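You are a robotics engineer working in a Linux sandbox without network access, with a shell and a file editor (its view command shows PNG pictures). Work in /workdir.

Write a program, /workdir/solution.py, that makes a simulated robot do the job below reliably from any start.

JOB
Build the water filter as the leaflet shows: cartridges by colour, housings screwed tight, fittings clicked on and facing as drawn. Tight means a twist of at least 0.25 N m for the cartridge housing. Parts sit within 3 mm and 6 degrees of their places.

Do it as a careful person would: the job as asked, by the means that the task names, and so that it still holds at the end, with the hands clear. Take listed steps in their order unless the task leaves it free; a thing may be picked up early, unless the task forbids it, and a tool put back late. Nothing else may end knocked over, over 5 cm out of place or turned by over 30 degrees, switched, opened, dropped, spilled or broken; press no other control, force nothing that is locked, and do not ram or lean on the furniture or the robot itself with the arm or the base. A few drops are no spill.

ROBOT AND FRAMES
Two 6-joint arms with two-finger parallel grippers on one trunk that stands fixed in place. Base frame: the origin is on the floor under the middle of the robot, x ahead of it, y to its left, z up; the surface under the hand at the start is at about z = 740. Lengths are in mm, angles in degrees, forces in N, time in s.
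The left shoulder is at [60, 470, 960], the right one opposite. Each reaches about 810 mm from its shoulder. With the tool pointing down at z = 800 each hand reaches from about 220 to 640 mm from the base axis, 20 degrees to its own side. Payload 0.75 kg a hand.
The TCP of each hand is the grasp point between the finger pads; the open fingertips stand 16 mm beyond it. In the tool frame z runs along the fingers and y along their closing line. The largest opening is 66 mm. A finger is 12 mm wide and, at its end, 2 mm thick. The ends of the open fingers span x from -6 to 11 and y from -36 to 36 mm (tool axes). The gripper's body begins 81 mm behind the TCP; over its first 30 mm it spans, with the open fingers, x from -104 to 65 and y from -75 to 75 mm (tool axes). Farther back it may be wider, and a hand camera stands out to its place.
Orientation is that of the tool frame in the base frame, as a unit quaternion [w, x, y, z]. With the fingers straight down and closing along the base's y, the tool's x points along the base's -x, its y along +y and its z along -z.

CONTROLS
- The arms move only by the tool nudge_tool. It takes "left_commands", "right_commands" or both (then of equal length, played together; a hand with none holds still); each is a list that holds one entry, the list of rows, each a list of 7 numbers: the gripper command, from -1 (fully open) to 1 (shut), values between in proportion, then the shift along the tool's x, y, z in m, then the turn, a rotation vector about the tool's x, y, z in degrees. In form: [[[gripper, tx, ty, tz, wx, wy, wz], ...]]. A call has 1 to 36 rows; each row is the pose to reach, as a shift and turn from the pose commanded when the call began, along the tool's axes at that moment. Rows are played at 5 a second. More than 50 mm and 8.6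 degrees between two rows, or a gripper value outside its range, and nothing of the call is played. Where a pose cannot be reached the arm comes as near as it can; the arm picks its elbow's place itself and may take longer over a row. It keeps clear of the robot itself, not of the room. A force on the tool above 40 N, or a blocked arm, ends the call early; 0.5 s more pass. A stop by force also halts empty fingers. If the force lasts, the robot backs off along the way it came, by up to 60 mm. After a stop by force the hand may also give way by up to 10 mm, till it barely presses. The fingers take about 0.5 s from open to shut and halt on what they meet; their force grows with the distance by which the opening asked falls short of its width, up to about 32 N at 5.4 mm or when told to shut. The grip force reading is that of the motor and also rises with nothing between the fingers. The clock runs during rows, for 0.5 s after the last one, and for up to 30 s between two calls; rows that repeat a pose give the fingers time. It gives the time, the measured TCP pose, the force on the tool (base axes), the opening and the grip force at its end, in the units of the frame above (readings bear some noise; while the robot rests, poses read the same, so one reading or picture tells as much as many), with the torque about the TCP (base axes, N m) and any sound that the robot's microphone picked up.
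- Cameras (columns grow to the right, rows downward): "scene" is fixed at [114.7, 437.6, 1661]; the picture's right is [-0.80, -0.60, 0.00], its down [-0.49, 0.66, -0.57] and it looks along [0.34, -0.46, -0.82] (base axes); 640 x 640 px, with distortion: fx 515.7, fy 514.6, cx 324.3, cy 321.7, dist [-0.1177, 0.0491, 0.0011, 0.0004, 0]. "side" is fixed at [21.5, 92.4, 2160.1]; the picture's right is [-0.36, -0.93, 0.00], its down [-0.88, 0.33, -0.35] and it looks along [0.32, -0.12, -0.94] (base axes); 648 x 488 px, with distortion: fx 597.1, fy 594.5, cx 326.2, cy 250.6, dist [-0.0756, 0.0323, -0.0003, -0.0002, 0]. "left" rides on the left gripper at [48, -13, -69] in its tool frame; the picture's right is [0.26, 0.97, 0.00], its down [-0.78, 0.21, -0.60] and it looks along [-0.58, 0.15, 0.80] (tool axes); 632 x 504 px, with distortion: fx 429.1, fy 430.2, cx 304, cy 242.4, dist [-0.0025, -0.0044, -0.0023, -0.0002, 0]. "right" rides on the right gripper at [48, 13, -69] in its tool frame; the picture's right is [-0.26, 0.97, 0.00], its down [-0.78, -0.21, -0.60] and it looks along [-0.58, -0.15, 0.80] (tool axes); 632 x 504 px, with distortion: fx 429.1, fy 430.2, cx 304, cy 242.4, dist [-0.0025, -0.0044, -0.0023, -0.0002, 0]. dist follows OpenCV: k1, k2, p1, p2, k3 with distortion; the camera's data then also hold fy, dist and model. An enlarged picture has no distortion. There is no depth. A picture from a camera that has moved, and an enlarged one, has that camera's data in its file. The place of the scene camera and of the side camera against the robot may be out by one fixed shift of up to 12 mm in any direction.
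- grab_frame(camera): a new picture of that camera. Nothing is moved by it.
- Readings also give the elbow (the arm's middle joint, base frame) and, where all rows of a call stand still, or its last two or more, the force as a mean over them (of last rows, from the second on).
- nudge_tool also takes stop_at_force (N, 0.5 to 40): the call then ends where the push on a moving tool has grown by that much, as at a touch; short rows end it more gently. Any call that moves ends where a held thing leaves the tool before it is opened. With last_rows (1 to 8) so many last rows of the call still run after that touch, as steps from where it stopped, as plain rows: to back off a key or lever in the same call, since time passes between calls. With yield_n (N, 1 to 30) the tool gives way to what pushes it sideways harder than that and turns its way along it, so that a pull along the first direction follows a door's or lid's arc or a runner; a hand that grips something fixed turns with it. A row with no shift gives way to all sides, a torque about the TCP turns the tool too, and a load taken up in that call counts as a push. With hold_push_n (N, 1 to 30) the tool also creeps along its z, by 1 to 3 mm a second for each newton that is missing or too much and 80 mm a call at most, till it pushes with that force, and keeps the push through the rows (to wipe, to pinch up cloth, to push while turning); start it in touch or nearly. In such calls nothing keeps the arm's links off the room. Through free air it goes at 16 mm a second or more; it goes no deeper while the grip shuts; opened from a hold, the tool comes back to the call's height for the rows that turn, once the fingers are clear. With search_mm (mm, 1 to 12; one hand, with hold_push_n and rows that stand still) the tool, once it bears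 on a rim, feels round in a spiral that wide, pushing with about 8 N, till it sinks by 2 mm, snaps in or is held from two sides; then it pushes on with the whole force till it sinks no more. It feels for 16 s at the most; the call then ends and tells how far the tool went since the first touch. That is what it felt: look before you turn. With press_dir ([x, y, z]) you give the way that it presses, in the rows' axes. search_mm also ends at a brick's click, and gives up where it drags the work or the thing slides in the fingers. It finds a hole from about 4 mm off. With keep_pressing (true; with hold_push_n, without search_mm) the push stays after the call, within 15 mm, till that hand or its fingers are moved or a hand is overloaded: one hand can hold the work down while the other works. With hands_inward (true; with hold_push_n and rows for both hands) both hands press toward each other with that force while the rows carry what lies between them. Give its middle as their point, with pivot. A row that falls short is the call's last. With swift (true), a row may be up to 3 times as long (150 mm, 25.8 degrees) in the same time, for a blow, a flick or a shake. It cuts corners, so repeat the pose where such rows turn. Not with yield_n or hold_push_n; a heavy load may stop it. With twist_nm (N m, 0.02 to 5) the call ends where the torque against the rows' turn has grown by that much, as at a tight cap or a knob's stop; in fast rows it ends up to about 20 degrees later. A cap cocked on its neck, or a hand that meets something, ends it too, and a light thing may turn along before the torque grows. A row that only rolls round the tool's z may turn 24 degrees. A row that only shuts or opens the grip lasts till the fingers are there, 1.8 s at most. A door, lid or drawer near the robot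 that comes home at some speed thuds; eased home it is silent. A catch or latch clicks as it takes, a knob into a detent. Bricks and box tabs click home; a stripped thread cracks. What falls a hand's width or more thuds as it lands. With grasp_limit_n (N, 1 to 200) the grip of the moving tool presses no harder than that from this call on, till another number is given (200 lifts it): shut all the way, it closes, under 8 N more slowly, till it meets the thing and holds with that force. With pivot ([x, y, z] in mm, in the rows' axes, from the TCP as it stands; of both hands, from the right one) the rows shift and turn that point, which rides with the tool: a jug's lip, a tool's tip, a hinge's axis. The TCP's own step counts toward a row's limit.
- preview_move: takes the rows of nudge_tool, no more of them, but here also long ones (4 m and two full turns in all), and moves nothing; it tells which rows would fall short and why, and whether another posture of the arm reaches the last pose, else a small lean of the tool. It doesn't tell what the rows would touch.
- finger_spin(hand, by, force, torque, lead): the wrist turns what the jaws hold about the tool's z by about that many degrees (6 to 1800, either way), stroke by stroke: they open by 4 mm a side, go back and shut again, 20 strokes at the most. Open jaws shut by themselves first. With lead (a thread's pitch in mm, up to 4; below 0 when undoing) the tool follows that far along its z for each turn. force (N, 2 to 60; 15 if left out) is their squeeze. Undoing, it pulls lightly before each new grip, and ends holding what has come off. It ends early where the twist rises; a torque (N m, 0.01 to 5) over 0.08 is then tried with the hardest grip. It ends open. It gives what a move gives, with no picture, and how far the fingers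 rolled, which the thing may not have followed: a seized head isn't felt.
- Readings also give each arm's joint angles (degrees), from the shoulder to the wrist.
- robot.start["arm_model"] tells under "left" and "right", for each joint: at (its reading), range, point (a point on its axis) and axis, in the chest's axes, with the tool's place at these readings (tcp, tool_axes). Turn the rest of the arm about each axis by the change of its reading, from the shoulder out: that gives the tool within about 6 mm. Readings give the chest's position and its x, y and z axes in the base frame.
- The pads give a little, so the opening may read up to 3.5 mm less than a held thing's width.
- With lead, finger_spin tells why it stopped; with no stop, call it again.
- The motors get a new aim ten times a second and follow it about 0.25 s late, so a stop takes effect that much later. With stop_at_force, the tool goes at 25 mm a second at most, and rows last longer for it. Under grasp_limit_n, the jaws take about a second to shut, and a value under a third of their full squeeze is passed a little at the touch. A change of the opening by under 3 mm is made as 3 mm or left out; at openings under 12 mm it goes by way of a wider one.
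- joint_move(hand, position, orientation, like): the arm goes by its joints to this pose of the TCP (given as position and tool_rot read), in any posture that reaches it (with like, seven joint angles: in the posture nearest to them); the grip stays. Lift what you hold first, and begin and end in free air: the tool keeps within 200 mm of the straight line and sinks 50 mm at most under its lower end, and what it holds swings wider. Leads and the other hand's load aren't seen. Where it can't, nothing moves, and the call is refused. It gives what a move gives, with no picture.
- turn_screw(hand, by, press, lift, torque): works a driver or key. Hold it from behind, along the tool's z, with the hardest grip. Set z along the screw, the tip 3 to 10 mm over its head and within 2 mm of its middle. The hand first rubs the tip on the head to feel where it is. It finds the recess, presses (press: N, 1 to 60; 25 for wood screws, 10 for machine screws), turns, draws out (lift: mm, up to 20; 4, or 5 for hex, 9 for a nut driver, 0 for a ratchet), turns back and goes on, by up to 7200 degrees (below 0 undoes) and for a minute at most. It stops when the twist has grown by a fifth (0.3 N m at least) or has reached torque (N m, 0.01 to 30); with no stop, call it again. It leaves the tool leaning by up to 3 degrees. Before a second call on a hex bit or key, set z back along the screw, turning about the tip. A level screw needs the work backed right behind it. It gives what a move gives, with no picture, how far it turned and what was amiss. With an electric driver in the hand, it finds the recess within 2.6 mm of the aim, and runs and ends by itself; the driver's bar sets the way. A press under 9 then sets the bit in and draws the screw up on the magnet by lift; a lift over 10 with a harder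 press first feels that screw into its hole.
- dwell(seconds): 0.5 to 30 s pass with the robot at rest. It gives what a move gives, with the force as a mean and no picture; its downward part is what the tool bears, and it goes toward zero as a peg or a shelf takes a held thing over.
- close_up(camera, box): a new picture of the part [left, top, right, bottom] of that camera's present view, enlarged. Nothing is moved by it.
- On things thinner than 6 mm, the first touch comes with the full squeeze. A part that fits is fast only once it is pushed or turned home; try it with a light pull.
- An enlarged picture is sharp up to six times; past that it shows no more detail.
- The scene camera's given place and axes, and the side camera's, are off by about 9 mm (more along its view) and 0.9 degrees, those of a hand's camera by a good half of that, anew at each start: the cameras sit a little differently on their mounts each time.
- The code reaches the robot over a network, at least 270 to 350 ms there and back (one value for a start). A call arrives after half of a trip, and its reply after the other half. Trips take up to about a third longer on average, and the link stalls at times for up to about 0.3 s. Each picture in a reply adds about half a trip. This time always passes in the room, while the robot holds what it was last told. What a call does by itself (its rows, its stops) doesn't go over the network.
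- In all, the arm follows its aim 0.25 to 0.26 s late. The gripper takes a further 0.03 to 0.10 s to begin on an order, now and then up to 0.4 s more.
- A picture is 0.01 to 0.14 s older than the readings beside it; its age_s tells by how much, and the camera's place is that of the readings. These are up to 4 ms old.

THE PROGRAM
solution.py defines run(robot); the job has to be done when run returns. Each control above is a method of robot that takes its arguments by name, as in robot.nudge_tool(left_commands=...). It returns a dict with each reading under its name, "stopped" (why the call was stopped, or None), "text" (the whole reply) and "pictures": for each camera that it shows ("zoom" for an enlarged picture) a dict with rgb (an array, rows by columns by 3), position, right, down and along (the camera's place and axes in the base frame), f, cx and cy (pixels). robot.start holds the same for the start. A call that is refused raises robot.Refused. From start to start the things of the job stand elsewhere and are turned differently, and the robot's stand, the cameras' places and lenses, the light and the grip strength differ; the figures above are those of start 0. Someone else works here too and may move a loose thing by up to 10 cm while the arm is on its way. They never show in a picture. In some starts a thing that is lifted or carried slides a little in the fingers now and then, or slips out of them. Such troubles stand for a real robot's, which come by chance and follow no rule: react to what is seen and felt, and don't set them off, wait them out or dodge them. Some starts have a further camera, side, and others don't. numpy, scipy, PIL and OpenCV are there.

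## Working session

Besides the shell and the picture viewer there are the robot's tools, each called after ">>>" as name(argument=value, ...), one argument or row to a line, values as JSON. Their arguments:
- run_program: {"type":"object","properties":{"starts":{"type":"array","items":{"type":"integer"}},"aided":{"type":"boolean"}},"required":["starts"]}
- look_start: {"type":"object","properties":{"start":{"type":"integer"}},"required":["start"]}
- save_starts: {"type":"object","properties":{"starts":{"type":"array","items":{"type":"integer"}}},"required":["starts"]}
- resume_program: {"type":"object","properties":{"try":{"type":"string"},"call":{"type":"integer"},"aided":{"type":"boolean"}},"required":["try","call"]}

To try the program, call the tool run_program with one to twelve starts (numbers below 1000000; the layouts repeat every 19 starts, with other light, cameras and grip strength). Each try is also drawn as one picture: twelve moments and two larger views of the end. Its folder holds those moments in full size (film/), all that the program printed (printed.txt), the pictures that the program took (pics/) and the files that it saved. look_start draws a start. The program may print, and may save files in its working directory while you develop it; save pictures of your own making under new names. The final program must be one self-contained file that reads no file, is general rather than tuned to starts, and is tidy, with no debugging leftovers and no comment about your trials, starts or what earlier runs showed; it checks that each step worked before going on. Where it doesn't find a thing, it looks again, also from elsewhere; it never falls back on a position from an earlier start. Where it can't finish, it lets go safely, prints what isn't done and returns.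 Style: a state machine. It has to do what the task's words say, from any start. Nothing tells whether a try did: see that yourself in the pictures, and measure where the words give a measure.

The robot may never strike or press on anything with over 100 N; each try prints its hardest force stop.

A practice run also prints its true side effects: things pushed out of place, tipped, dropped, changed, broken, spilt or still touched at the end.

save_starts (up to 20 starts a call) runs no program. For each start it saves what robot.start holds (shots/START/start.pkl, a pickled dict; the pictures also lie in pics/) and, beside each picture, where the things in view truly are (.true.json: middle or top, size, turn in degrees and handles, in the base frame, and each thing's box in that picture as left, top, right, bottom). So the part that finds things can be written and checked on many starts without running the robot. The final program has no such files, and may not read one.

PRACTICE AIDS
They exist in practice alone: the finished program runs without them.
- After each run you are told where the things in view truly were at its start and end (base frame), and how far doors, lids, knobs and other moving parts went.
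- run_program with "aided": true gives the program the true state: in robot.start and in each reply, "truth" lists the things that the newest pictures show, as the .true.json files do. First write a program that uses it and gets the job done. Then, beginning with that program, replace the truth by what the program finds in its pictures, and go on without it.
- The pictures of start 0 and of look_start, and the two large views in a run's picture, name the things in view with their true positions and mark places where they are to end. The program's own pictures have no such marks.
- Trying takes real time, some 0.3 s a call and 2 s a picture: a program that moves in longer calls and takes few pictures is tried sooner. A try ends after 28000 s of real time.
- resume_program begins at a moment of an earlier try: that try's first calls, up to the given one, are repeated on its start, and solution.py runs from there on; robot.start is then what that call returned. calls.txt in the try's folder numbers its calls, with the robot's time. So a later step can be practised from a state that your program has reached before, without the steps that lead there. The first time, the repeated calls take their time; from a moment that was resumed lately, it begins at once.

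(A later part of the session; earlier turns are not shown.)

```bash
cd /workdir && cat src/d_vision.py src/e_search.py
```

```text
# ---------------------------------------------------------------- vision

class View:
    """A picture with the pose of its camera."""

    def __init__(self, picture):
        self.rgb = np.ascontiguousarray(picture["rgb"], np.uint8)
        self.size = np.array(self.rgb.shape[1::-1])
        self.focal = np.array([picture["f"], picture.get("fy", picture["f"])], float)
        self.middle = np.array([picture["cx"], picture["cy"]], float)
        self.lens = np.array(picture.get("dist", np.zeros(5)), float)
        u, _, v = np.linalg.svd(np.array([picture["right"], picture["down"], picture["along"]]).T)
        self.given = pose(picture["position"], u @ v)
        self.pose = self.given
        self.screens, self.far = [], False
        tints = tint(self.rgb[::8, ::8]).reshape(-1, 3)
        self.wood = WOOD
        for width in (0.14, 0.08, 0.08):
            near = (norm(tints[:, :2] - self.wood[:2]) < width) & (tints[:, 2] > 4)
            self.wood = np.median(tints[near], 0) if near.mean() > 0.05 else self.wood
        self.wood = self.wood.astype(np.float32)

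    @property
    def eye(self):
        return self.pose[:3, 3]

    def pixels(self, points):
        q = (points - self.eye) @ self.pose[:3, :3]
        x = q[..., :2] / np.maximum(q[..., 2:], 1e-2)
        if self.lens.any():
            k1, k2, p1, p2, k3 = self.lens
            r, a, b = np.minimum(dot(x, x), 2), x[..., 0], x[..., 1]
            x = x * (1 + r * (k1 + r * (k2 + r * k3)))[..., None] + np.stack(
                [2 * p1 * a * b + p2 * (r + 2 * a * a), p1 * (r + 2 * b * b) + 2 * p2 * a * b], -1)
        return x * self.focal + self.middle

    def rays(self, pixels):
        x = (np.asarray(pixels, float) - self.middle) / self.focal
        x = cv2.undistortPoints(x.reshape(-1, 1, 2), np.eye(3), self.lens)[:, 0]
        return np.c_[x, np.ones(len(x))] @ self.pose[:3, :3].T

    def on_level(self, pixels, height):
        rays = self.rays(pixels)
        return self.eye + rays * (height - self.eye[2]) / np.minimum(rays[:, 2:], -1e-3)

    def scale(self, point):
        """Pixels for each mm at a point."""
        return self.focal[0] / max((point - self.eye) @ self.pose[:3, 2], 10)

    def inside(self, pixels, border=4):
        return ((pixels >= border) & (pixels < self.size - 1 - border)).all(-1)

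    def hidden(self, points, others, grow=1.0):
        """Which points lie behind the other things, given as (shape, pose)."""
        hidden = np.zeros(len(points), bool)
        rays = unit(points - self.eye)
        for shape, T in [*others, *self.screens]:
            centre = apply(T, shape.centre) - self.eye
            near = ~hidden & (norm(np.cross(rays, centre)) < shape.size + 3)
            if near.any():
                into = inverse(T)
                start = points[near] - rays[near] * (grow + 1.5)
                hidden[near] = shape.hides(apply(into, start), apply(into, self.eye), grow)
        return hidden

    def sample(self, pixels):
        pixels = pixels.astype(np.float32)
        return cv2.remap(self.rgb, pixels[..., 0], pixels[..., 1], cv2.INTER_LINEAR,
                         borderMode=cv2.BORDER_REPLICATE).astype(np.float32)

    def likeness(self, rgb, colour):
        """How well pixels match a colour, in the light or in the shade; chrome may mirror anything."""
        tints = tint(rgb) - self.wood
        match = np.maximum(likeness(tints, colour), 0.9 * likeness(tints + np.float32(Z * 0.6), colour))
        return np.maximum(match, 0.6 * (colour == COLOURS.index("chrome")))

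    def shows(self, shape, T, others):
        """How well each mark of a shape that is in sight has its colour."""
        marks = shape.marks[~shape.hides(shape.marks[:, :3], apply(inverse(T), self.eye), -3.5)]
        points = apply(T, marks[:, :3])
        pixels = self.pixels(points)
        match = self.likeness(self.sample(pixels[None])[0], marks[:, 3].astype(int))
        return match[self.inside(pixels) & ~self.hidden(points, others)]


class Outline:
    """The edge samples of a shape at a pose that a view should show."""

    def __init__(self, view, shape, T, others=()):
        points, along, outward, colours, shown = shape.edges(apply(inverse(T), view.eye))
        index = np.flatnonzero(shown)
        self.whole = max(len(index), 1)
        points = apply(T, points[index])
        pixels = view.pixels(points)
        keep = view.inside(pixels)
        keep[keep] = ~view.hidden(points[keep], others)
        self.index = index[keep]
        self.points, self.pixels, self.colours = points[keep], pixels[keep], colours[self.index]
        along, outward = (view.pixels(self.points + 0.05 * v[self.index] @ T[:3, :3].T) - self.pixels
                          for v in (along, outward))
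        normals = unit(np.c_[along[:, 1], -along[:, 0]])
        self.normals = normals * np.where(dot(outward, normals) < 0, -1, 1)[:, None]
        self.view = view

    def __len__(self):
        return len(self.index)

    def measure(self, reach, depth):
        """Offset along each normal to the likeliest edge within reach, its contrast, and how well
        the colour fits at that depth within it."""
        steps = np.arange(-reach - depth, reach + 3, dtype=float)
        line = self.pixels[:, None] + self.normals[:, None] * steps[:, None]
        along = self.normals[:, None, ::-1] * [1.5, -1.5]
        profile = sum(self.view.sample(line + k * along) for k in (-1, 0, 1)) / 3
        colour = self.view.likeness(profile[:, :2 * reach + 1], self.colours[:, None])
        profile, steps = profile[:, depth - 2:], steps[depth:-2]
        slope = norm(profile[:, 2:] - profile[:, :-2]) * 160 / (profile[:, 1:-1].mean(2) + 40)
        before, here, after = slope[:, :-2], slope[:, 1:-1], slope[:, 2:]
        peaks = here * (here >= after) * (here > before)
        best = (np.sqrt(np.minimum(peaks, 60)) * (0.4 + colour) * np.exp(-(steps / reach) ** 2)).argmax(1)
        pick = np.arange(len(best)), best
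        bend = np.minimum(before[pick] - 2 * here[pick] + after[pick], -1e-6)
        return steps[best] + np.clip((before[pick] - after[pick]) / (2 * bend), -1, 1), peaks[pick], colour[pick]

    def gradient(self, centre):
        """Pixels along each normal for each mm and degree that the shape moves; from afar, distance doesn't show."""
        base = self.pixels
        shift = np.stack([dot(self.view.pixels(self.points + 0.01 * e) - base, self.normals) / 0.01
                          for e in np.eye(3)], 1)
        ray = unit(centre - self.view.eye) * self.view.far
        return np.hstack([shift - np.outer(shift @ ray, ray), np.radians(np.cross(self.points - centre, shift))])


class Fit:
    """A fitted pose, the share of edges that agree with it, and its information matrix."""

    def __init__(self, T, quality=0.0, seen=0.0, information=np.zeros((6, 6))):
        self.pose, self.quality, self.seen, self.information = T, quality, seen, information


def fit_pose(views, shape, T, stiffness, others=(), reach=4.0, anchor=None, rounds=8, pivot=None):
    """Moves a shape onto the edges in the views; stiffness ties it, about a pivot, to the anchor pose.
    The outline may also swell a little, so that its size is not taken for its distance."""
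    anchor, pivot = T if anchor is None else anchor, shape.centre if pivot is None else pivot
    stiffness = np.diag(np.r_[stiffness, 16] + 1e-3)
    fit = Fit(T)
    for share in np.minimum(np.geomspace(1.4, 0.15, rounds), 1):
        centre = apply(T, pivot)
        rows, whole = [], 0
        for view in views:
            outline = Outline(view, shape, T, others)
            whole += outline.whole
            if len(outline):
                scale = view.scale(apply(T, shape.centre))
                span = int(np.clip(reach * share * scale, 3, 30))
                fine = max(1.0, 0.3 * scale)
                sizes = np.tile([scale, max(span / 4, 0.8 * fine), fine], (len(outline), 1))
                rows.append(np.c_[outline.gradient(centre), sizes, *outline.measure(span, int(2.5 + 0.6 * scale))])
        if sum(map(len, rows)) < 10:
            return Fit(T)
        rows = np.vstack(rows)
        J, (spread, fine, offset, contrast, colour) = rows[:, :7], rows[:, 7:].T
        pull = stiffness @ np.r_[difference(T, anchor, pivot), 0]
        step = np.zeros(7)
        for _ in range(4):
            weight = np.minimum(contrast / 20, 1) * (0.3 + 0.7 * colour) / 4 / (spread ** 2 + (offset - J @ step) ** 2)
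            information = J.T @ (J * weight[:, None])
            step = np.linalg.solve(information + stiffness, J.T @ (weight * offset) + pull)
        T = moved(T, step[:6], centre)
        agree = (abs(offset - J @ step) < 1.2 * fine) & (contrast > 6)
        fit = Fit(T, (agree * (0.4 + 0.6 * colour)).mean(), len(rows) / whole, information[:6, :6])
    return fit


def best(fits):
    return max(fits, key=lambda fit: fit.quality)


class Evidence:
    """Maps of a shrunk view of where it has edges of each direction."""

    def __init__(self, view, zoom):
        self.view, self.zoom = view, zoom
        image = cv2.resize(view.rgb.astype(np.float32), None, fx=self.zoom, fy=self.zoom, interpolation=cv2.INTER_AREA)
        image = cv2.GaussianBlur(image, (0, 0), 0.6)
        self.height, self.width = image.shape[:2]
        gx, gy = (cv2.Sobel(image, cv2.CV_32F, *order) / 4 for order in ((1, 0), (0, 1)))
        xx, xy, yy = dot(gx, gx), dot(gx, gy), dot(gy, gy)
        strength = np.minimum(np.sqrt(xx + yy) * 160 / (image.mean(2) + 40) / 30, 1)
        direction = np.arctan2(2 * xy, xx - yy)
        disc = cv2.getStructuringElement(cv2.MORPH_ELLIPSE, (5, 5))
        maps = [strength * np.maximum(np.cos(direction - k * np.pi / 6), 0) ** 3 for k in range(12)]
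        self.edges = np.stack([cv2.dilate(np.uint8(m * 255), disc) for m in maps])

    def scores(self, shape, T, shifts, others=()):
        """How well the shape fits at pose T after each of the level shifts."""
        outline = Outline(self.view, shape, T, others)
        if len(outline) < 12:
            return np.zeros(len(shifts))
        pick = np.unique(np.linspace(0, len(outline) - 1, 90).astype(int))
        pixels, normals = outline.pixels[pick], outline.normals[pick]
        rates = np.stack([self.view.pixels(outline.points[pick] + e) - pixels for e in (X, Y)])
        at = ((pixels + np.tensordot(shifts, rates, 1) + 0.5) * self.zoom).astype(int)
        column, row = np.clip(at[..., 0], 0, self.width - 1), np.clip(at[..., 1], 0, self.height - 1)
        direction = np.round(heading(normals) / 15).astype(int) % 12
        return self.edges[direction, row, column].mean(1) / 255 * np.sqrt(len(outline) / outline.whole)


evidence = lru_cache(24)(Evidence)


def grid(reach, spacing):
    steps = np.arange(-round(reach / spacing), round(reach / spacing) + 1) * spacing
    return np.stack(np.meshgrid(steps, steps), -1).reshape(-1, 2).astype(float)


def turned(T, degrees, point=(0, 0, 0)):
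    """Pose T turned about the vertical through a point of its body."""
    return moved(T, np.r_[0, 0, 0, 0, 0, degrees], apply(T, point))


def search(views, shape, T, reach, turns=(0,), others=(), count=3):
    """The likeliest poses of a shape, shifted level and turned from T, best first."""
    scales = [view.scale(apply(T, shape.centre)) for view in views]
    maps = [evidence(view, 0.7 ** max(0, round(np.log(1.1 / scale) / np.log(0.7)))) for view, scale in zip(views, scales)]
    shifts = grid(reach, 2.5)
    poses = [turned(T, degrees, shape.centre) for degrees in turns]
    scores = np.array([sum(m.scores(shape, P, shifts, others) for m in maps) for P in poses])
    found = []
    for _ in range(count):
        turn, shift = np.unravel_index(scores.argmax(), scores.shape)
        found.append((scores[turn, shift], shifted(poses[turn], np.r_[shifts[shift], 0])))
        scores[:, norm(shifts - shifts[shift]) < 8] = -1
    return found


CELL = 4.0
CORNER = np.array([160.0, -840.0])
PLACES = np.moveaxis(np.indices((190, 420)), 0, -1) * CELL + CORNER


def cells(points, split=1):
    """Indices into maps over the table, whose cells may be split."""
    return tuple(np.clip(((points[..., i] - CORNER[i]) * (split / CELL) + 0.5).astype(int), 0, PLACES.shape[i] * split - 1)
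                 for i in (0, 1))


class Overhead:
    """Maps over the table of the colours that some views show at each height."""

    def __init__(self, views):
        self.views, self.tints, self.masks, self.weights, self.shown, self.maps = views, [], [], [], {}, {}
        for view in views:
            small = cv2.resize(view.rgb, None, fx=0.5, fy=0.5, interpolation=cv2.INTER_AREA)
            self.tints.append(tint(small) - view.wood)
            self.masks.append(np.full(small.shape[:2], 255, np.uint8))
            for shape, T in view.screens:
                self.blank(view, self.masks[-1], shape, T)
            rays = np.dstack([PLACES, np.full(PLACES.shape[:2], TABLE + 20)]) - view.eye
            ahead = dot(unit(rays), view.pose[:3, 2]) > 0.2
            self.weights.append(np.float32(ahead * np.minimum(-rays[..., 2] / norm(rays) / 0.8, 1) ** 3 / 255))

    @staticmethod
    def blank(view, mask, shape, T):
        for solid in shape.solids:
            points = apply(T, solid.points)
            points = points[(points - view.eye) @ view.pose[:3, 2] > 5]
            if len(points):
                outline = cv2.convexHull(np.clip(view.pixels(points) / 2, -9999, 9999).astype(np.int32))
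                cv2.fillConvexPoly(mask, outline, 0)
                cv2.polylines(mask, [outline], True, 0, 3)

    def explain(self, shape, T):
        """Leaves out the pixels of a thing that is known."""
        self.maps.clear()
        for view, mask in zip(self.views, self.masks):
            self.blank(view, mask, shape, T)

    def level(self, colour, height):
        """The share of the views that show the colour at each place of a level."""
        if colour not in self.shown:
            self.shown[colour] = [(likeness(tints, colour) * 255).astype(np.uint8) for tints in self.tints]
        if (colour, height) not in self.maps:
            votes, count = 0.0, 0.25
            for view, shown, mask, weight in zip(self.views, self.shown[colour], self.masks, self.weights):
                (fx, fy), (cx, cy) = view.focal / 2, view.middle / 2 - 0.25
                axes = np.c_[Y * CELL, X * CELL, np.r_[CORNER, height] - view.eye]
                warp = np.array([[fx, 0, cx], [0, fy, cy], [0, 0, 1]]) @ view.pose[:3, :3].T @ axes
                shown, mask = (cv2.warpPerspective(image, warp, weight.shape[::-1], flags=cv2.WARP_INVERSE_MAP | 1)
                               for image in (shown & mask, mask))
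                votes, count = votes + shown * weight, count + mask * weight
            self.maps[colour, height] = votes / count
        return self.maps[colour, height]

    def table(self, on_it):
        """How far each place lies within the table top that bears a given point."""
        wood = np.uint8(self.level(COLOURS.index("wood"), TABLE) > 0.72)
        wood = cv2.morphologyEx(wood, cv2.MORPH_OPEN, np.ones((5, 5)))
        _, labels = cv2.connectedComponents(wood)
        near = labels[(norm(PLACES - on_it[:2]) < 420) & (labels > 0)]
        top = np.isin(labels, near).astype(np.uint8)
        cv2.fillConvexPoly(top, cv2.convexHull(cv2.findNonZero(top)), 1)
        return cv2.distanceTransform(np.pad(top, 1), cv2.DIST_L2, 5)[1:-1, 1:-1] * CELL

    def candidates(self, kind, rest, count, free=True, floor=TABLE):
        """The likeliest poses of a thing that rests in a given way, as (score, pose)."""
        points, colours, weights = probes(kind, rest)
        plain = kind in ROUND and abs(RESTS[kind][rest][2, 2]) > 0.99
        yaws = np.arange(0, 360, 360 if plain else np.clip(350 // SHAPES[kind].size, 3, 15))
        size, pad = PLACES.shape[:2], int(norm(points[:, :2]).max() / CELL) + 2
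        keys = list(zip(colours, (np.round((points[:, 2] + floor - TABLE) / 8) * 8 + TABLE)))
        levels = {key: np.pad(self.level(*key), pad) for key in set(keys)}
        scores = np.zeros((len(yaws), *size), np.float32)
        for score, yaw in zip(scores, yaws):
            offsets = np.round(points @ about(2, yaw).T / CELL).astype(int) + pad
            for (i, j, _), key, weight in zip(offsets, keys, weights):
                score += levels[key][i:i + size[0], j:j + size[1]] * weight
        scores *= free
        found, reach = [], int(min(0.6 * SHAPES[kind].size, 40) / CELL) + 1
        for _ in range(count):
            turn, i, j = np.unravel_index(scores.argmax(), scores.shape)
            found.append((scores[turn, i, j],
                          pose(np.r_[PLACES[i, j], floor], about(2, yaws[turn])) @ RESTS[kind][rest]))
            scores[abs(wrap(yaws - yaws[turn])) < 70, max(i - reach, 0):i + reach, max(j - reach, 0):j + reach] = 0
        return found


@lru_cache(None)
def probes(kind, rest):
    """Points on a resting thing that should show their colour, and beside it that should not."""
    shape, T = SHAPES[kind], RESTS[kind][rest]
    chance = np.random.default_rng(0)
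    marks = shape.marks[shape.marks[:, 3] > COLOURS.index("wood")]
    marks = marks[~shape.hides(marks[:, :3], apply(inverse(T), Z * 1e4), -3.5)]
    shares = {colour: np.sqrt((marks[:, 3] == colour).sum()) for colour in set(marks[:, 3])}
    rows = []
    for colour, share in shares.items():
        share /= sum(shares.values())
        points = apply(T, chance.permutation(marks[marks[:, 3] == colour, :3])[:int(3 + 30 * share)])
        rows += [(*point, colour, share / len(points)) for point in points]
    rows = np.array(rows)
    beside = np.repeat(rows, 24, 0)
    beside[:, :3] += about(2, chance.uniform(0, 360, len(beside)))[..., 0] * chance.uniform(8, 30, (len(beside), 1))
    column = np.stack([np.c_[beside[:, :2], np.full(len(beside), z)] for z in np.linspace(0, rows[:, 2].max(), 12)])
    gap = shape.distance(apply(inverse(T), column)).min(0)
    beside = chance.permutation(beside[(gap > 5) & (gap < 14)])[:24]
    beside[:, 4] = -0.8 / max(len(beside), 1)
    rows = np.vstack([rows, beside])
    return rows[:, :3], rows[:, 3].astype(int), rows[:, 4].astype(np.float32)
```

```bash
cd /workdir && cat src/f_arm.py src/g_calibration.py
```

```text
# ---------------------------------------------------------------- the arms

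ERROR_SPREAD = np.array([2.0] * 6 + [4.0] * 3 + [0.5] * 3 + [4.0] * 3 + [0.3] * 3)
JOINT_STIFFNESS = np.array([43, 265, 227, 78, 37, 10.4])
RUN_UP = np.array([0.2, 0.6, 0.7, 0.4, 0.5, 0.4])
TOUCH = 10.0


class Mishap(Exception):
    """Something did not go as planned."""


def slack(hand, q):
    """Middle and half width of the band in which each joint rests beside its aim."""
    T, elbow, wrist, axes = chain(hand, q)
    reach = (np.array([elbow, wrist, T[:3, 3]]) - SHOULDER[hand])[:, :2] @ unit((wrist - SHOULDER[hand])[:2])
    shoulder = max(reach @ [1.1e-3, 1.55e-3, 1.0e-3], 0.4)
    forearm = (reach - reach[0]) @ [0, 1.55e-3, 1.0e-3]
    roll, pitch = axes[3:5] @ np.cross(Z, T[:3, 2])
    middle = np.array([0, 0.15 + 0.93 * shoulder, 0.36 * forearm, 0.44 * roll, 0.06 + 0.24 * pitch, 0])
    return middle, np.array([0.15, 0.3 + 0.61 * shoulder, 0.45, 0.12, 0.2, 0.13])


def stride(hand, a, b, pace):
    """How many rows a move of the joints takes, at so many mm to the row."""
    T = forward(hand, np.linspace(a, b, 9))
    steps = difference(T[:-1], T[1:]) * 8
    return max(norm(steps[:, :3]).max() / pace, norm(steps[:, 3:]).max() / 7.5, abs(b - a).max() / 9)


class Arm:
    """One arm: its readings, the errors of these readings, and moves that allow for its friction."""

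    def __init__(self, rig, hand):
        self.rig, self.hand = rig, hand
        self.errors = np.zeros(18)
        self.grip = -1.0
        self.read(rig.robot.start)
        self.aim, self.doubt = self.q, 1.0
        self.mount = inverse(forward(hand, self.q)) @ View(rig.robot.start["pictures"][hand]).given

    def read(self, reply):
        """Takes the joint angles, sharpened by the finer reading of the pose."""
        w, x, y, z = reply[self.hand + "_tool_rot"]
        T = pose(reply[self.hand + "_position"], Rotation.from_quat([x, y, z, w]).as_matrix())
        q = np.delete(np.array(reply[self.hand + "_joint angles"], float), 2)
        weight = np.array([20, 20, 20, 12, 12, 12.0])
        J = jacobian(self.hand, q) * weight[:, None]
        miss = difference(forward(self.hand, q), T) * weight
        self.q = q + np.linalg.solve(J.T @ J + 900 * np.eye(6), J.T @ miss)
        self.width = reply[self.hand + "_grip_width"]
        self.force = np.array(reply[self.hand + "_contact_force"])
        self.torque = np.array(reply[self.hand + "_ft_torque"])

    def stand(self, errors):
        return moved(np.eye(4), errors[12:], SHOULDER[self.hand])

    def tool_at(self, q, errors=None):
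        errors = self.errors if errors is None else errors
        return self.stand(errors) @ forward(self.hand, q + errors[:6])

    def lens(self, errors=None):
        """The pose of the hand's camera in the tool frame."""
        return moved(self.mount, (self.errors if errors is None else errors)[6:12], self.mount[:3, 3])

    def camera_at(self, q):
        return self.tool_at(q) @ self.lens()

    def joints(self, T):
        """The joint readings at which the tool truly has these poses."""
        return joints_for(self.hand, inverse(self.stand(self.errors)) @ T) - self.errors[:6]

    @property
    def tool(self):
        return self.tool_at(self.q)

    @property
    def shape(self):
        return hand_shape(self.hand, round(self.width))

    @property
    def screens(self):
        """The hand and the links, as things that may hide others."""
        joints = [SHOULDER[self.hand], *chain(self.hand, self.q)[1:3]]
        links = [Cylinder(pose(a, align(Z, unit(b - a))), 40, -20, norm(b - a) + 20) for a, b in zip(joints, joints[1:])]
        return [(self.shape, self.tool), (Shape(solids=links).finish(), np.eye(4))]

    def look(self):
        """A picture from the hand's camera."""
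        view = View(self.rig.call("grab_frame", camera=self.hand)["pictures"][self.hand])
        view.arm, view.q, view.pose = self, self.q, self.camera_at(self.q)
        view.screens = [(fingers_shape(round(self.width)), self.tool)]
        return view

    def send(self, aims, **options):
        """Plays joint aims as rows; a stop on the way is a mishap."""
        for first in range(0, len(aims), 36):
            part = np.array(aims[first:first + 36])
            steps = inverse(forward(self.hand, self.aim)) @ forward(self.hand, part)
            rows = np.c_[np.full(len(part), self.grip), steps[:, :3, 3] / 1000, rot_vector(steps)]
            reply = self.rig.call("nudge_tool", **{self.hand + "_commands": [rows.tolist()]}, **options)
            self.aim = part[-1]
            if reply["stopped"] or "out of reach" in reply["text"]:
                self.aim, self.doubt = self.q - slack(self.hand, self.q)[0], 8.0
                raise Mishap(reply["stopped"] or "the arm fell short")

    def follow(self, path, pace=35.0, push=None, free=True, **options):
        """Goes through joint readings, each aim set past the friction; push is a force on top of that."""
        if not (joint_margin(np.array(path)) > -4).all():
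            raise Mishap("a pose is out of reach")
        middle, half = slack(self.hand, self.q)
        side = np.clip((self.aim + middle - self.q) / half, -1, 1)
        aims, last = [self.aim], self.q

        def head_for(q):
            middle, half = slack(self.hand, q)
            aim = q - middle + half * side
            if push is not None:
                aim += push @ jacobian(self.hand, q)[:3] / 1000 / np.radians(np.radians(JOINT_STIFFNESS))
            count = max(stride(self.hand, aims[-1], aim, 42 if push is None else 14), stride(self.hand, last, q, pace))
            aims.extend(np.linspace(aims[-1], aim, int(count) + 2)[1:])

        for index, q in enumerate(path):
            moving = abs(q - last) > 0.05
            side = np.where(moving, np.sign(q - last), side)
            if index == 0:
                head_for(last)
            head_for(q)
            last = q
        self.doubt += 0.08 + min(abs(last - self.q).max() / 40, 1)
        self.send(aims[1:] + aims[-1:], **options)
        if free and push is None:
            middle, half = slack(self.hand, self.q)
            found = (self.aim + middle - self.q) / half
            self.doubt /= 1 + self.doubt
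            self.aim = self.aim + self.doubt * half * (np.where(moving, side, np.clip(found, -1, 1)) - found)

    def line(self, T, step=8.0):
        """Joint readings along the straight way to a tool pose."""
        start = self.tool
        way = difference(start, T)
        count = int(max(norm(way[:3]) / step, norm(way[3:]) / 5)) + 1
        return self.joints(np.array([moved(start, way * k / count, start[:3, 3]) for k in range(1, count + 1)]))

    def glide(self, T, step=8.0, **options):
        self.follow(self.line(T, step), **options)

    def settle(self, T, point=TIP, within=(0.9, 1.5), way=-Z, tries=4):
        """Brings a point of the tool within (level, height) of a pose. Each try takes the same run-up,
        so that every joint ends on a known side of its friction."""
        goal = self.joints(T)
        run_up = self.joints(shifted(T, -5 * way)) - goal
        run_up = np.where(run_up < 0, -1, 1) * np.maximum(abs(run_up), RUN_UP)
        for _ in range(tries):
            miss = difference(self.tool, T, point)
            if norm(miss[:2]) < within[0] and abs(miss[2]) < within[1] and norm(miss[3:]) < 0.9:
                return
            self.follow([*self.line(self.tool_at(goal + run_up)), goal])
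            if self.force[2] > TOUCH:
                break
        if norm(difference(self.tool, T, point)[:3]) > 6:
            raise Mishap("the hand is held up")

    def relax(self):
        """Takes the aim back to where friction alone holds the joints."""
        middle, half = slack(self.hand, self.q)
        aim = self.q - middle + np.clip(self.aim + middle - self.q, -half, half) / 2
        self.send(np.linspace(self.aim, aim, int(stride(self.hand, self.aim, aim, 42)) + 2)[1:])

    def seek(self):
        """Lets the robot feel round for a hole under the load. Only a stop tells where that leaves the aim,
        so a seek in vain is followed by a light touch."""
        down = -forward(self.hand, self.aim)[2, :3]
        with suppress(Mishap):
            self.send([self.aim] * 6, hold_push_n=6, search_mm=4, press_dir=down.tolist())
            self.send([joints_for(self.hand, shifted(forward(self.hand, self.aim), -Z * depth)) for depth in (3, 6, 9)],
                      stop_at_force=0.5)
            self.aim, self.doubt = self.q, 8.0

    def jaws(self, width, limit=200.0, rows=3):
        self.grip = float(np.clip(1 - 2 * width / OPEN, -1, 1))
        self.send([self.aim] * rows, grasp_limit_n=limit)


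class Rig:
    """The robot, with both arms kept up to date by every reply."""

    def __init__(self, robot):
        self.robot, self.clicked = robot, False
        self.arms = {hand: Arm(self, hand) for hand in HANDS}
        self.scene = View(robot.start["pictures"]["scene"])

    def call(self, control, **arguments):
        try:
            reply = getattr(self.robot, control)(**arguments)
        except self.robot.Refused as refusal:
            raise Mishap(f"a call was refused: {refusal}") from refusal
        self.clicked |= bool(re.search("heard.*(snap|click)", reply["text"]))
        for arm in self.arms.values():
            if arm.hand + "_position" in reply:
                arm.read(reply)
        return reply

    def overlook(self, point, radius):
        """An enlarged picture from the scene camera of what lies round a point."""
        scene = self.scene
        half = scene.size * np.clip(radius * scene.scale(point) / scene.size.min(), 1 / 12, 0.45)
        middle = np.clip(scene.pixels(point), half, scene.size - half)
        box = np.r_[middle - half, middle + half].round().astype(int).tolist()
        view = View(self.call("close_up", camera="scene", box=box)["pictures"]["zoom"])
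        view.pose, view.far = scene.pose, True
        view.screens = [screen for arm in self.arms.values() for screen in arm.screens]
        return view


# ---------------------------------------------------------------- calibration

def viewpoints(arm, target, distances, tilts):
    """Joint readings at which the hand's camera sees a point just beyond the fingertips."""
    lens = arm.lens()
    sight = lens[:3, :3] @ unit([0, -0.25, 1])
    tilt, azimuth, roll, distance = (a.ravel() for a in np.meshgrid(
        tilts, np.arange(0, 360, 30), np.arange(0, 360, 30), distances))
    R = about(2, azimuth) @ about(1, 180 - tilt) @ about(2, roll) @ align(sight, Z)
    q = arm.joints(pose(target - R @ lens[:3, 3] - (R @ sight) * distance[:, None], R))
    return q[joint_margin(q) > 6]


def solve_errors(arms, sights, base):
    """Fits the errors of the arms and the base's place to sights: {view: (base as seen, weight)}."""
    groups = []
    for hand in HANDS:
        views = [view for view in sights if view.arm is arms[hand]]
        if views:
            groups.append((arms[hand], views, np.array([view.q for view in views]),
                           *map(np.array, zip(*(sights[view] for view in views)))))

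    def placed(x):
        return moved(base, np.r_[x[-3:-1], 0, 0, 0, x[-1]], base[:3, 3])

    def residuals(x):
        errors = dict(zip(HANDS, x[:36].reshape(2, 18)))
        rows = [x[:36] / np.tile(ERROR_SPREAD, 2), x[36:] / 30]
        for arm, _, q, seen, weight in groups:
            cameras = arm.tool_at(q, errors[arm.hand]) @ arm.lens(errors[arm.hand])
            rows.append((weight @ difference(cameras @ seen, placed(x), SHAPES["base"].centre)[..., None]).ravel())
        return np.concatenate(rows)

    start = np.r_[arms["left"].errors, arms["right"].errors, 0, 0, 0]
    result = least_squares(residuals, start, loss="soft_l1", f_scale=2.5, max_nfev=12)
    for hand, errors in zip(HANDS, result.x[:36].reshape(2, 18)):
        arms[hand].errors = errors
    views = [view for group in groups for view in group[1]]
    return placed(result.x), dict(zip(views, norm(result.fun[39:].reshape(-1, 6))))


def sight_base(view, base, reach):
    """The base as one view shows it and the weight of that sight, or None."""
    shape = SHAPES["base"]
    view.pose = view.arm.camera_at(view.q)
    starts = [T for _, T in search([view], shape, base, reach, np.arange(-8, 9, 2))] if reach else [base]
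    fit = best(fit_pose([view], shape, T, np.full(6, 0.02), reach=8) for T in starts)
    fit = fit_pose([view], shape, fit.pose, np.full(6, 0.001))
    if fit.quality < 0.62 or fit.seen < 0.25:
        return None
    spread = np.linalg.inv(fit.information + 1e-4 * np.eye(6)) + np.diag([0.25] * 3 + [0.08] * 3) ** 2
    return inverse(view.pose) @ fit.pose, np.linalg.cholesky(np.linalg.inv(spread)).T


def spot_base(views):
    """The rough pose of the base, from the first view that shows it clearly, or None."""
    shape, fits = SHAPES["base"], []
    for view in views:
        for score, T in Overhead([view]).candidates("base", 0, 3):
            if score > 0.2:
                fit = fit_pose([view], shape, search([view], shape, T, 15, range(-6, 7, 2))[0][1], np.full(6, 0.02), reach=8)
                if fit.seen > 0.6 and fit.quality > 0.6:
                    fits.append(fit)
        if any(fit.quality > 0.76 for fit in fits):
            break
    return levelled(best(fits).pose, TABLE) if fits else None


def calibrate(arms, views, base):
    """Finds the errors of the arms from their views of the base; returns its pose and the good views."""
    shown = {view: len(Outline(view, SHAPES["base"], base)) for view in views}
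    sights = {}
    for view in sorted(views, key=shown.get, reverse=True):
        known = sum(other.arm is view.arm for other in sights)
        sight = shown[view] > 100 and sight_base(view, base, 70 if known < 3 else 25)
        if sight:
            sights[view] = sight
            base, _ = solve_errors(arms, sights, base)
    for limit in (12, 7):
        sights = {view: sight for view in views if (sight := sight_base(view, base, 0))}
        if not sights:
            break
        base, misses = solve_errors(arms, sights, base)
        sights = {view: sight for view, sight in sights.items() if misses[view] < limit}
        base, _ = solve_errors(arms, sights, base)
    for view in views:
        view.pose = view.arm.camera_at(view.q)
        view.screens = [(view.screens[0][0], view.arm.tool_at(view.q))]
    return base, list(sights)


def calibrate_scene(rig, base, others):
    """Finds from the base where the scene camera truly is; tells whether that has worked."""
    shape, stiffness = SHAPES["base"], np.array([0.004] * 3 + [1.2] * 3)
    view = rig.overlook(apply(base, shape.centre), 230)
    view.far = False
    fit = best(fit_pose([view], shape, T, stiffness, reach=8, anchor=base)
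               for _, T in search([view], shape, base, 70, (-2, 0, 2)))
    others = [(other, fit.pose @ inverse(base) @ T) for other, T in others]
    fit = fit_pose([view], shape, fit.pose, stiffness, others, anchor=base)
    if fit.quality > 0.45:
        rig.scene.pose = base @ inverse(fit.pose) @ view.pose
    return fit.quality > 0.45
```

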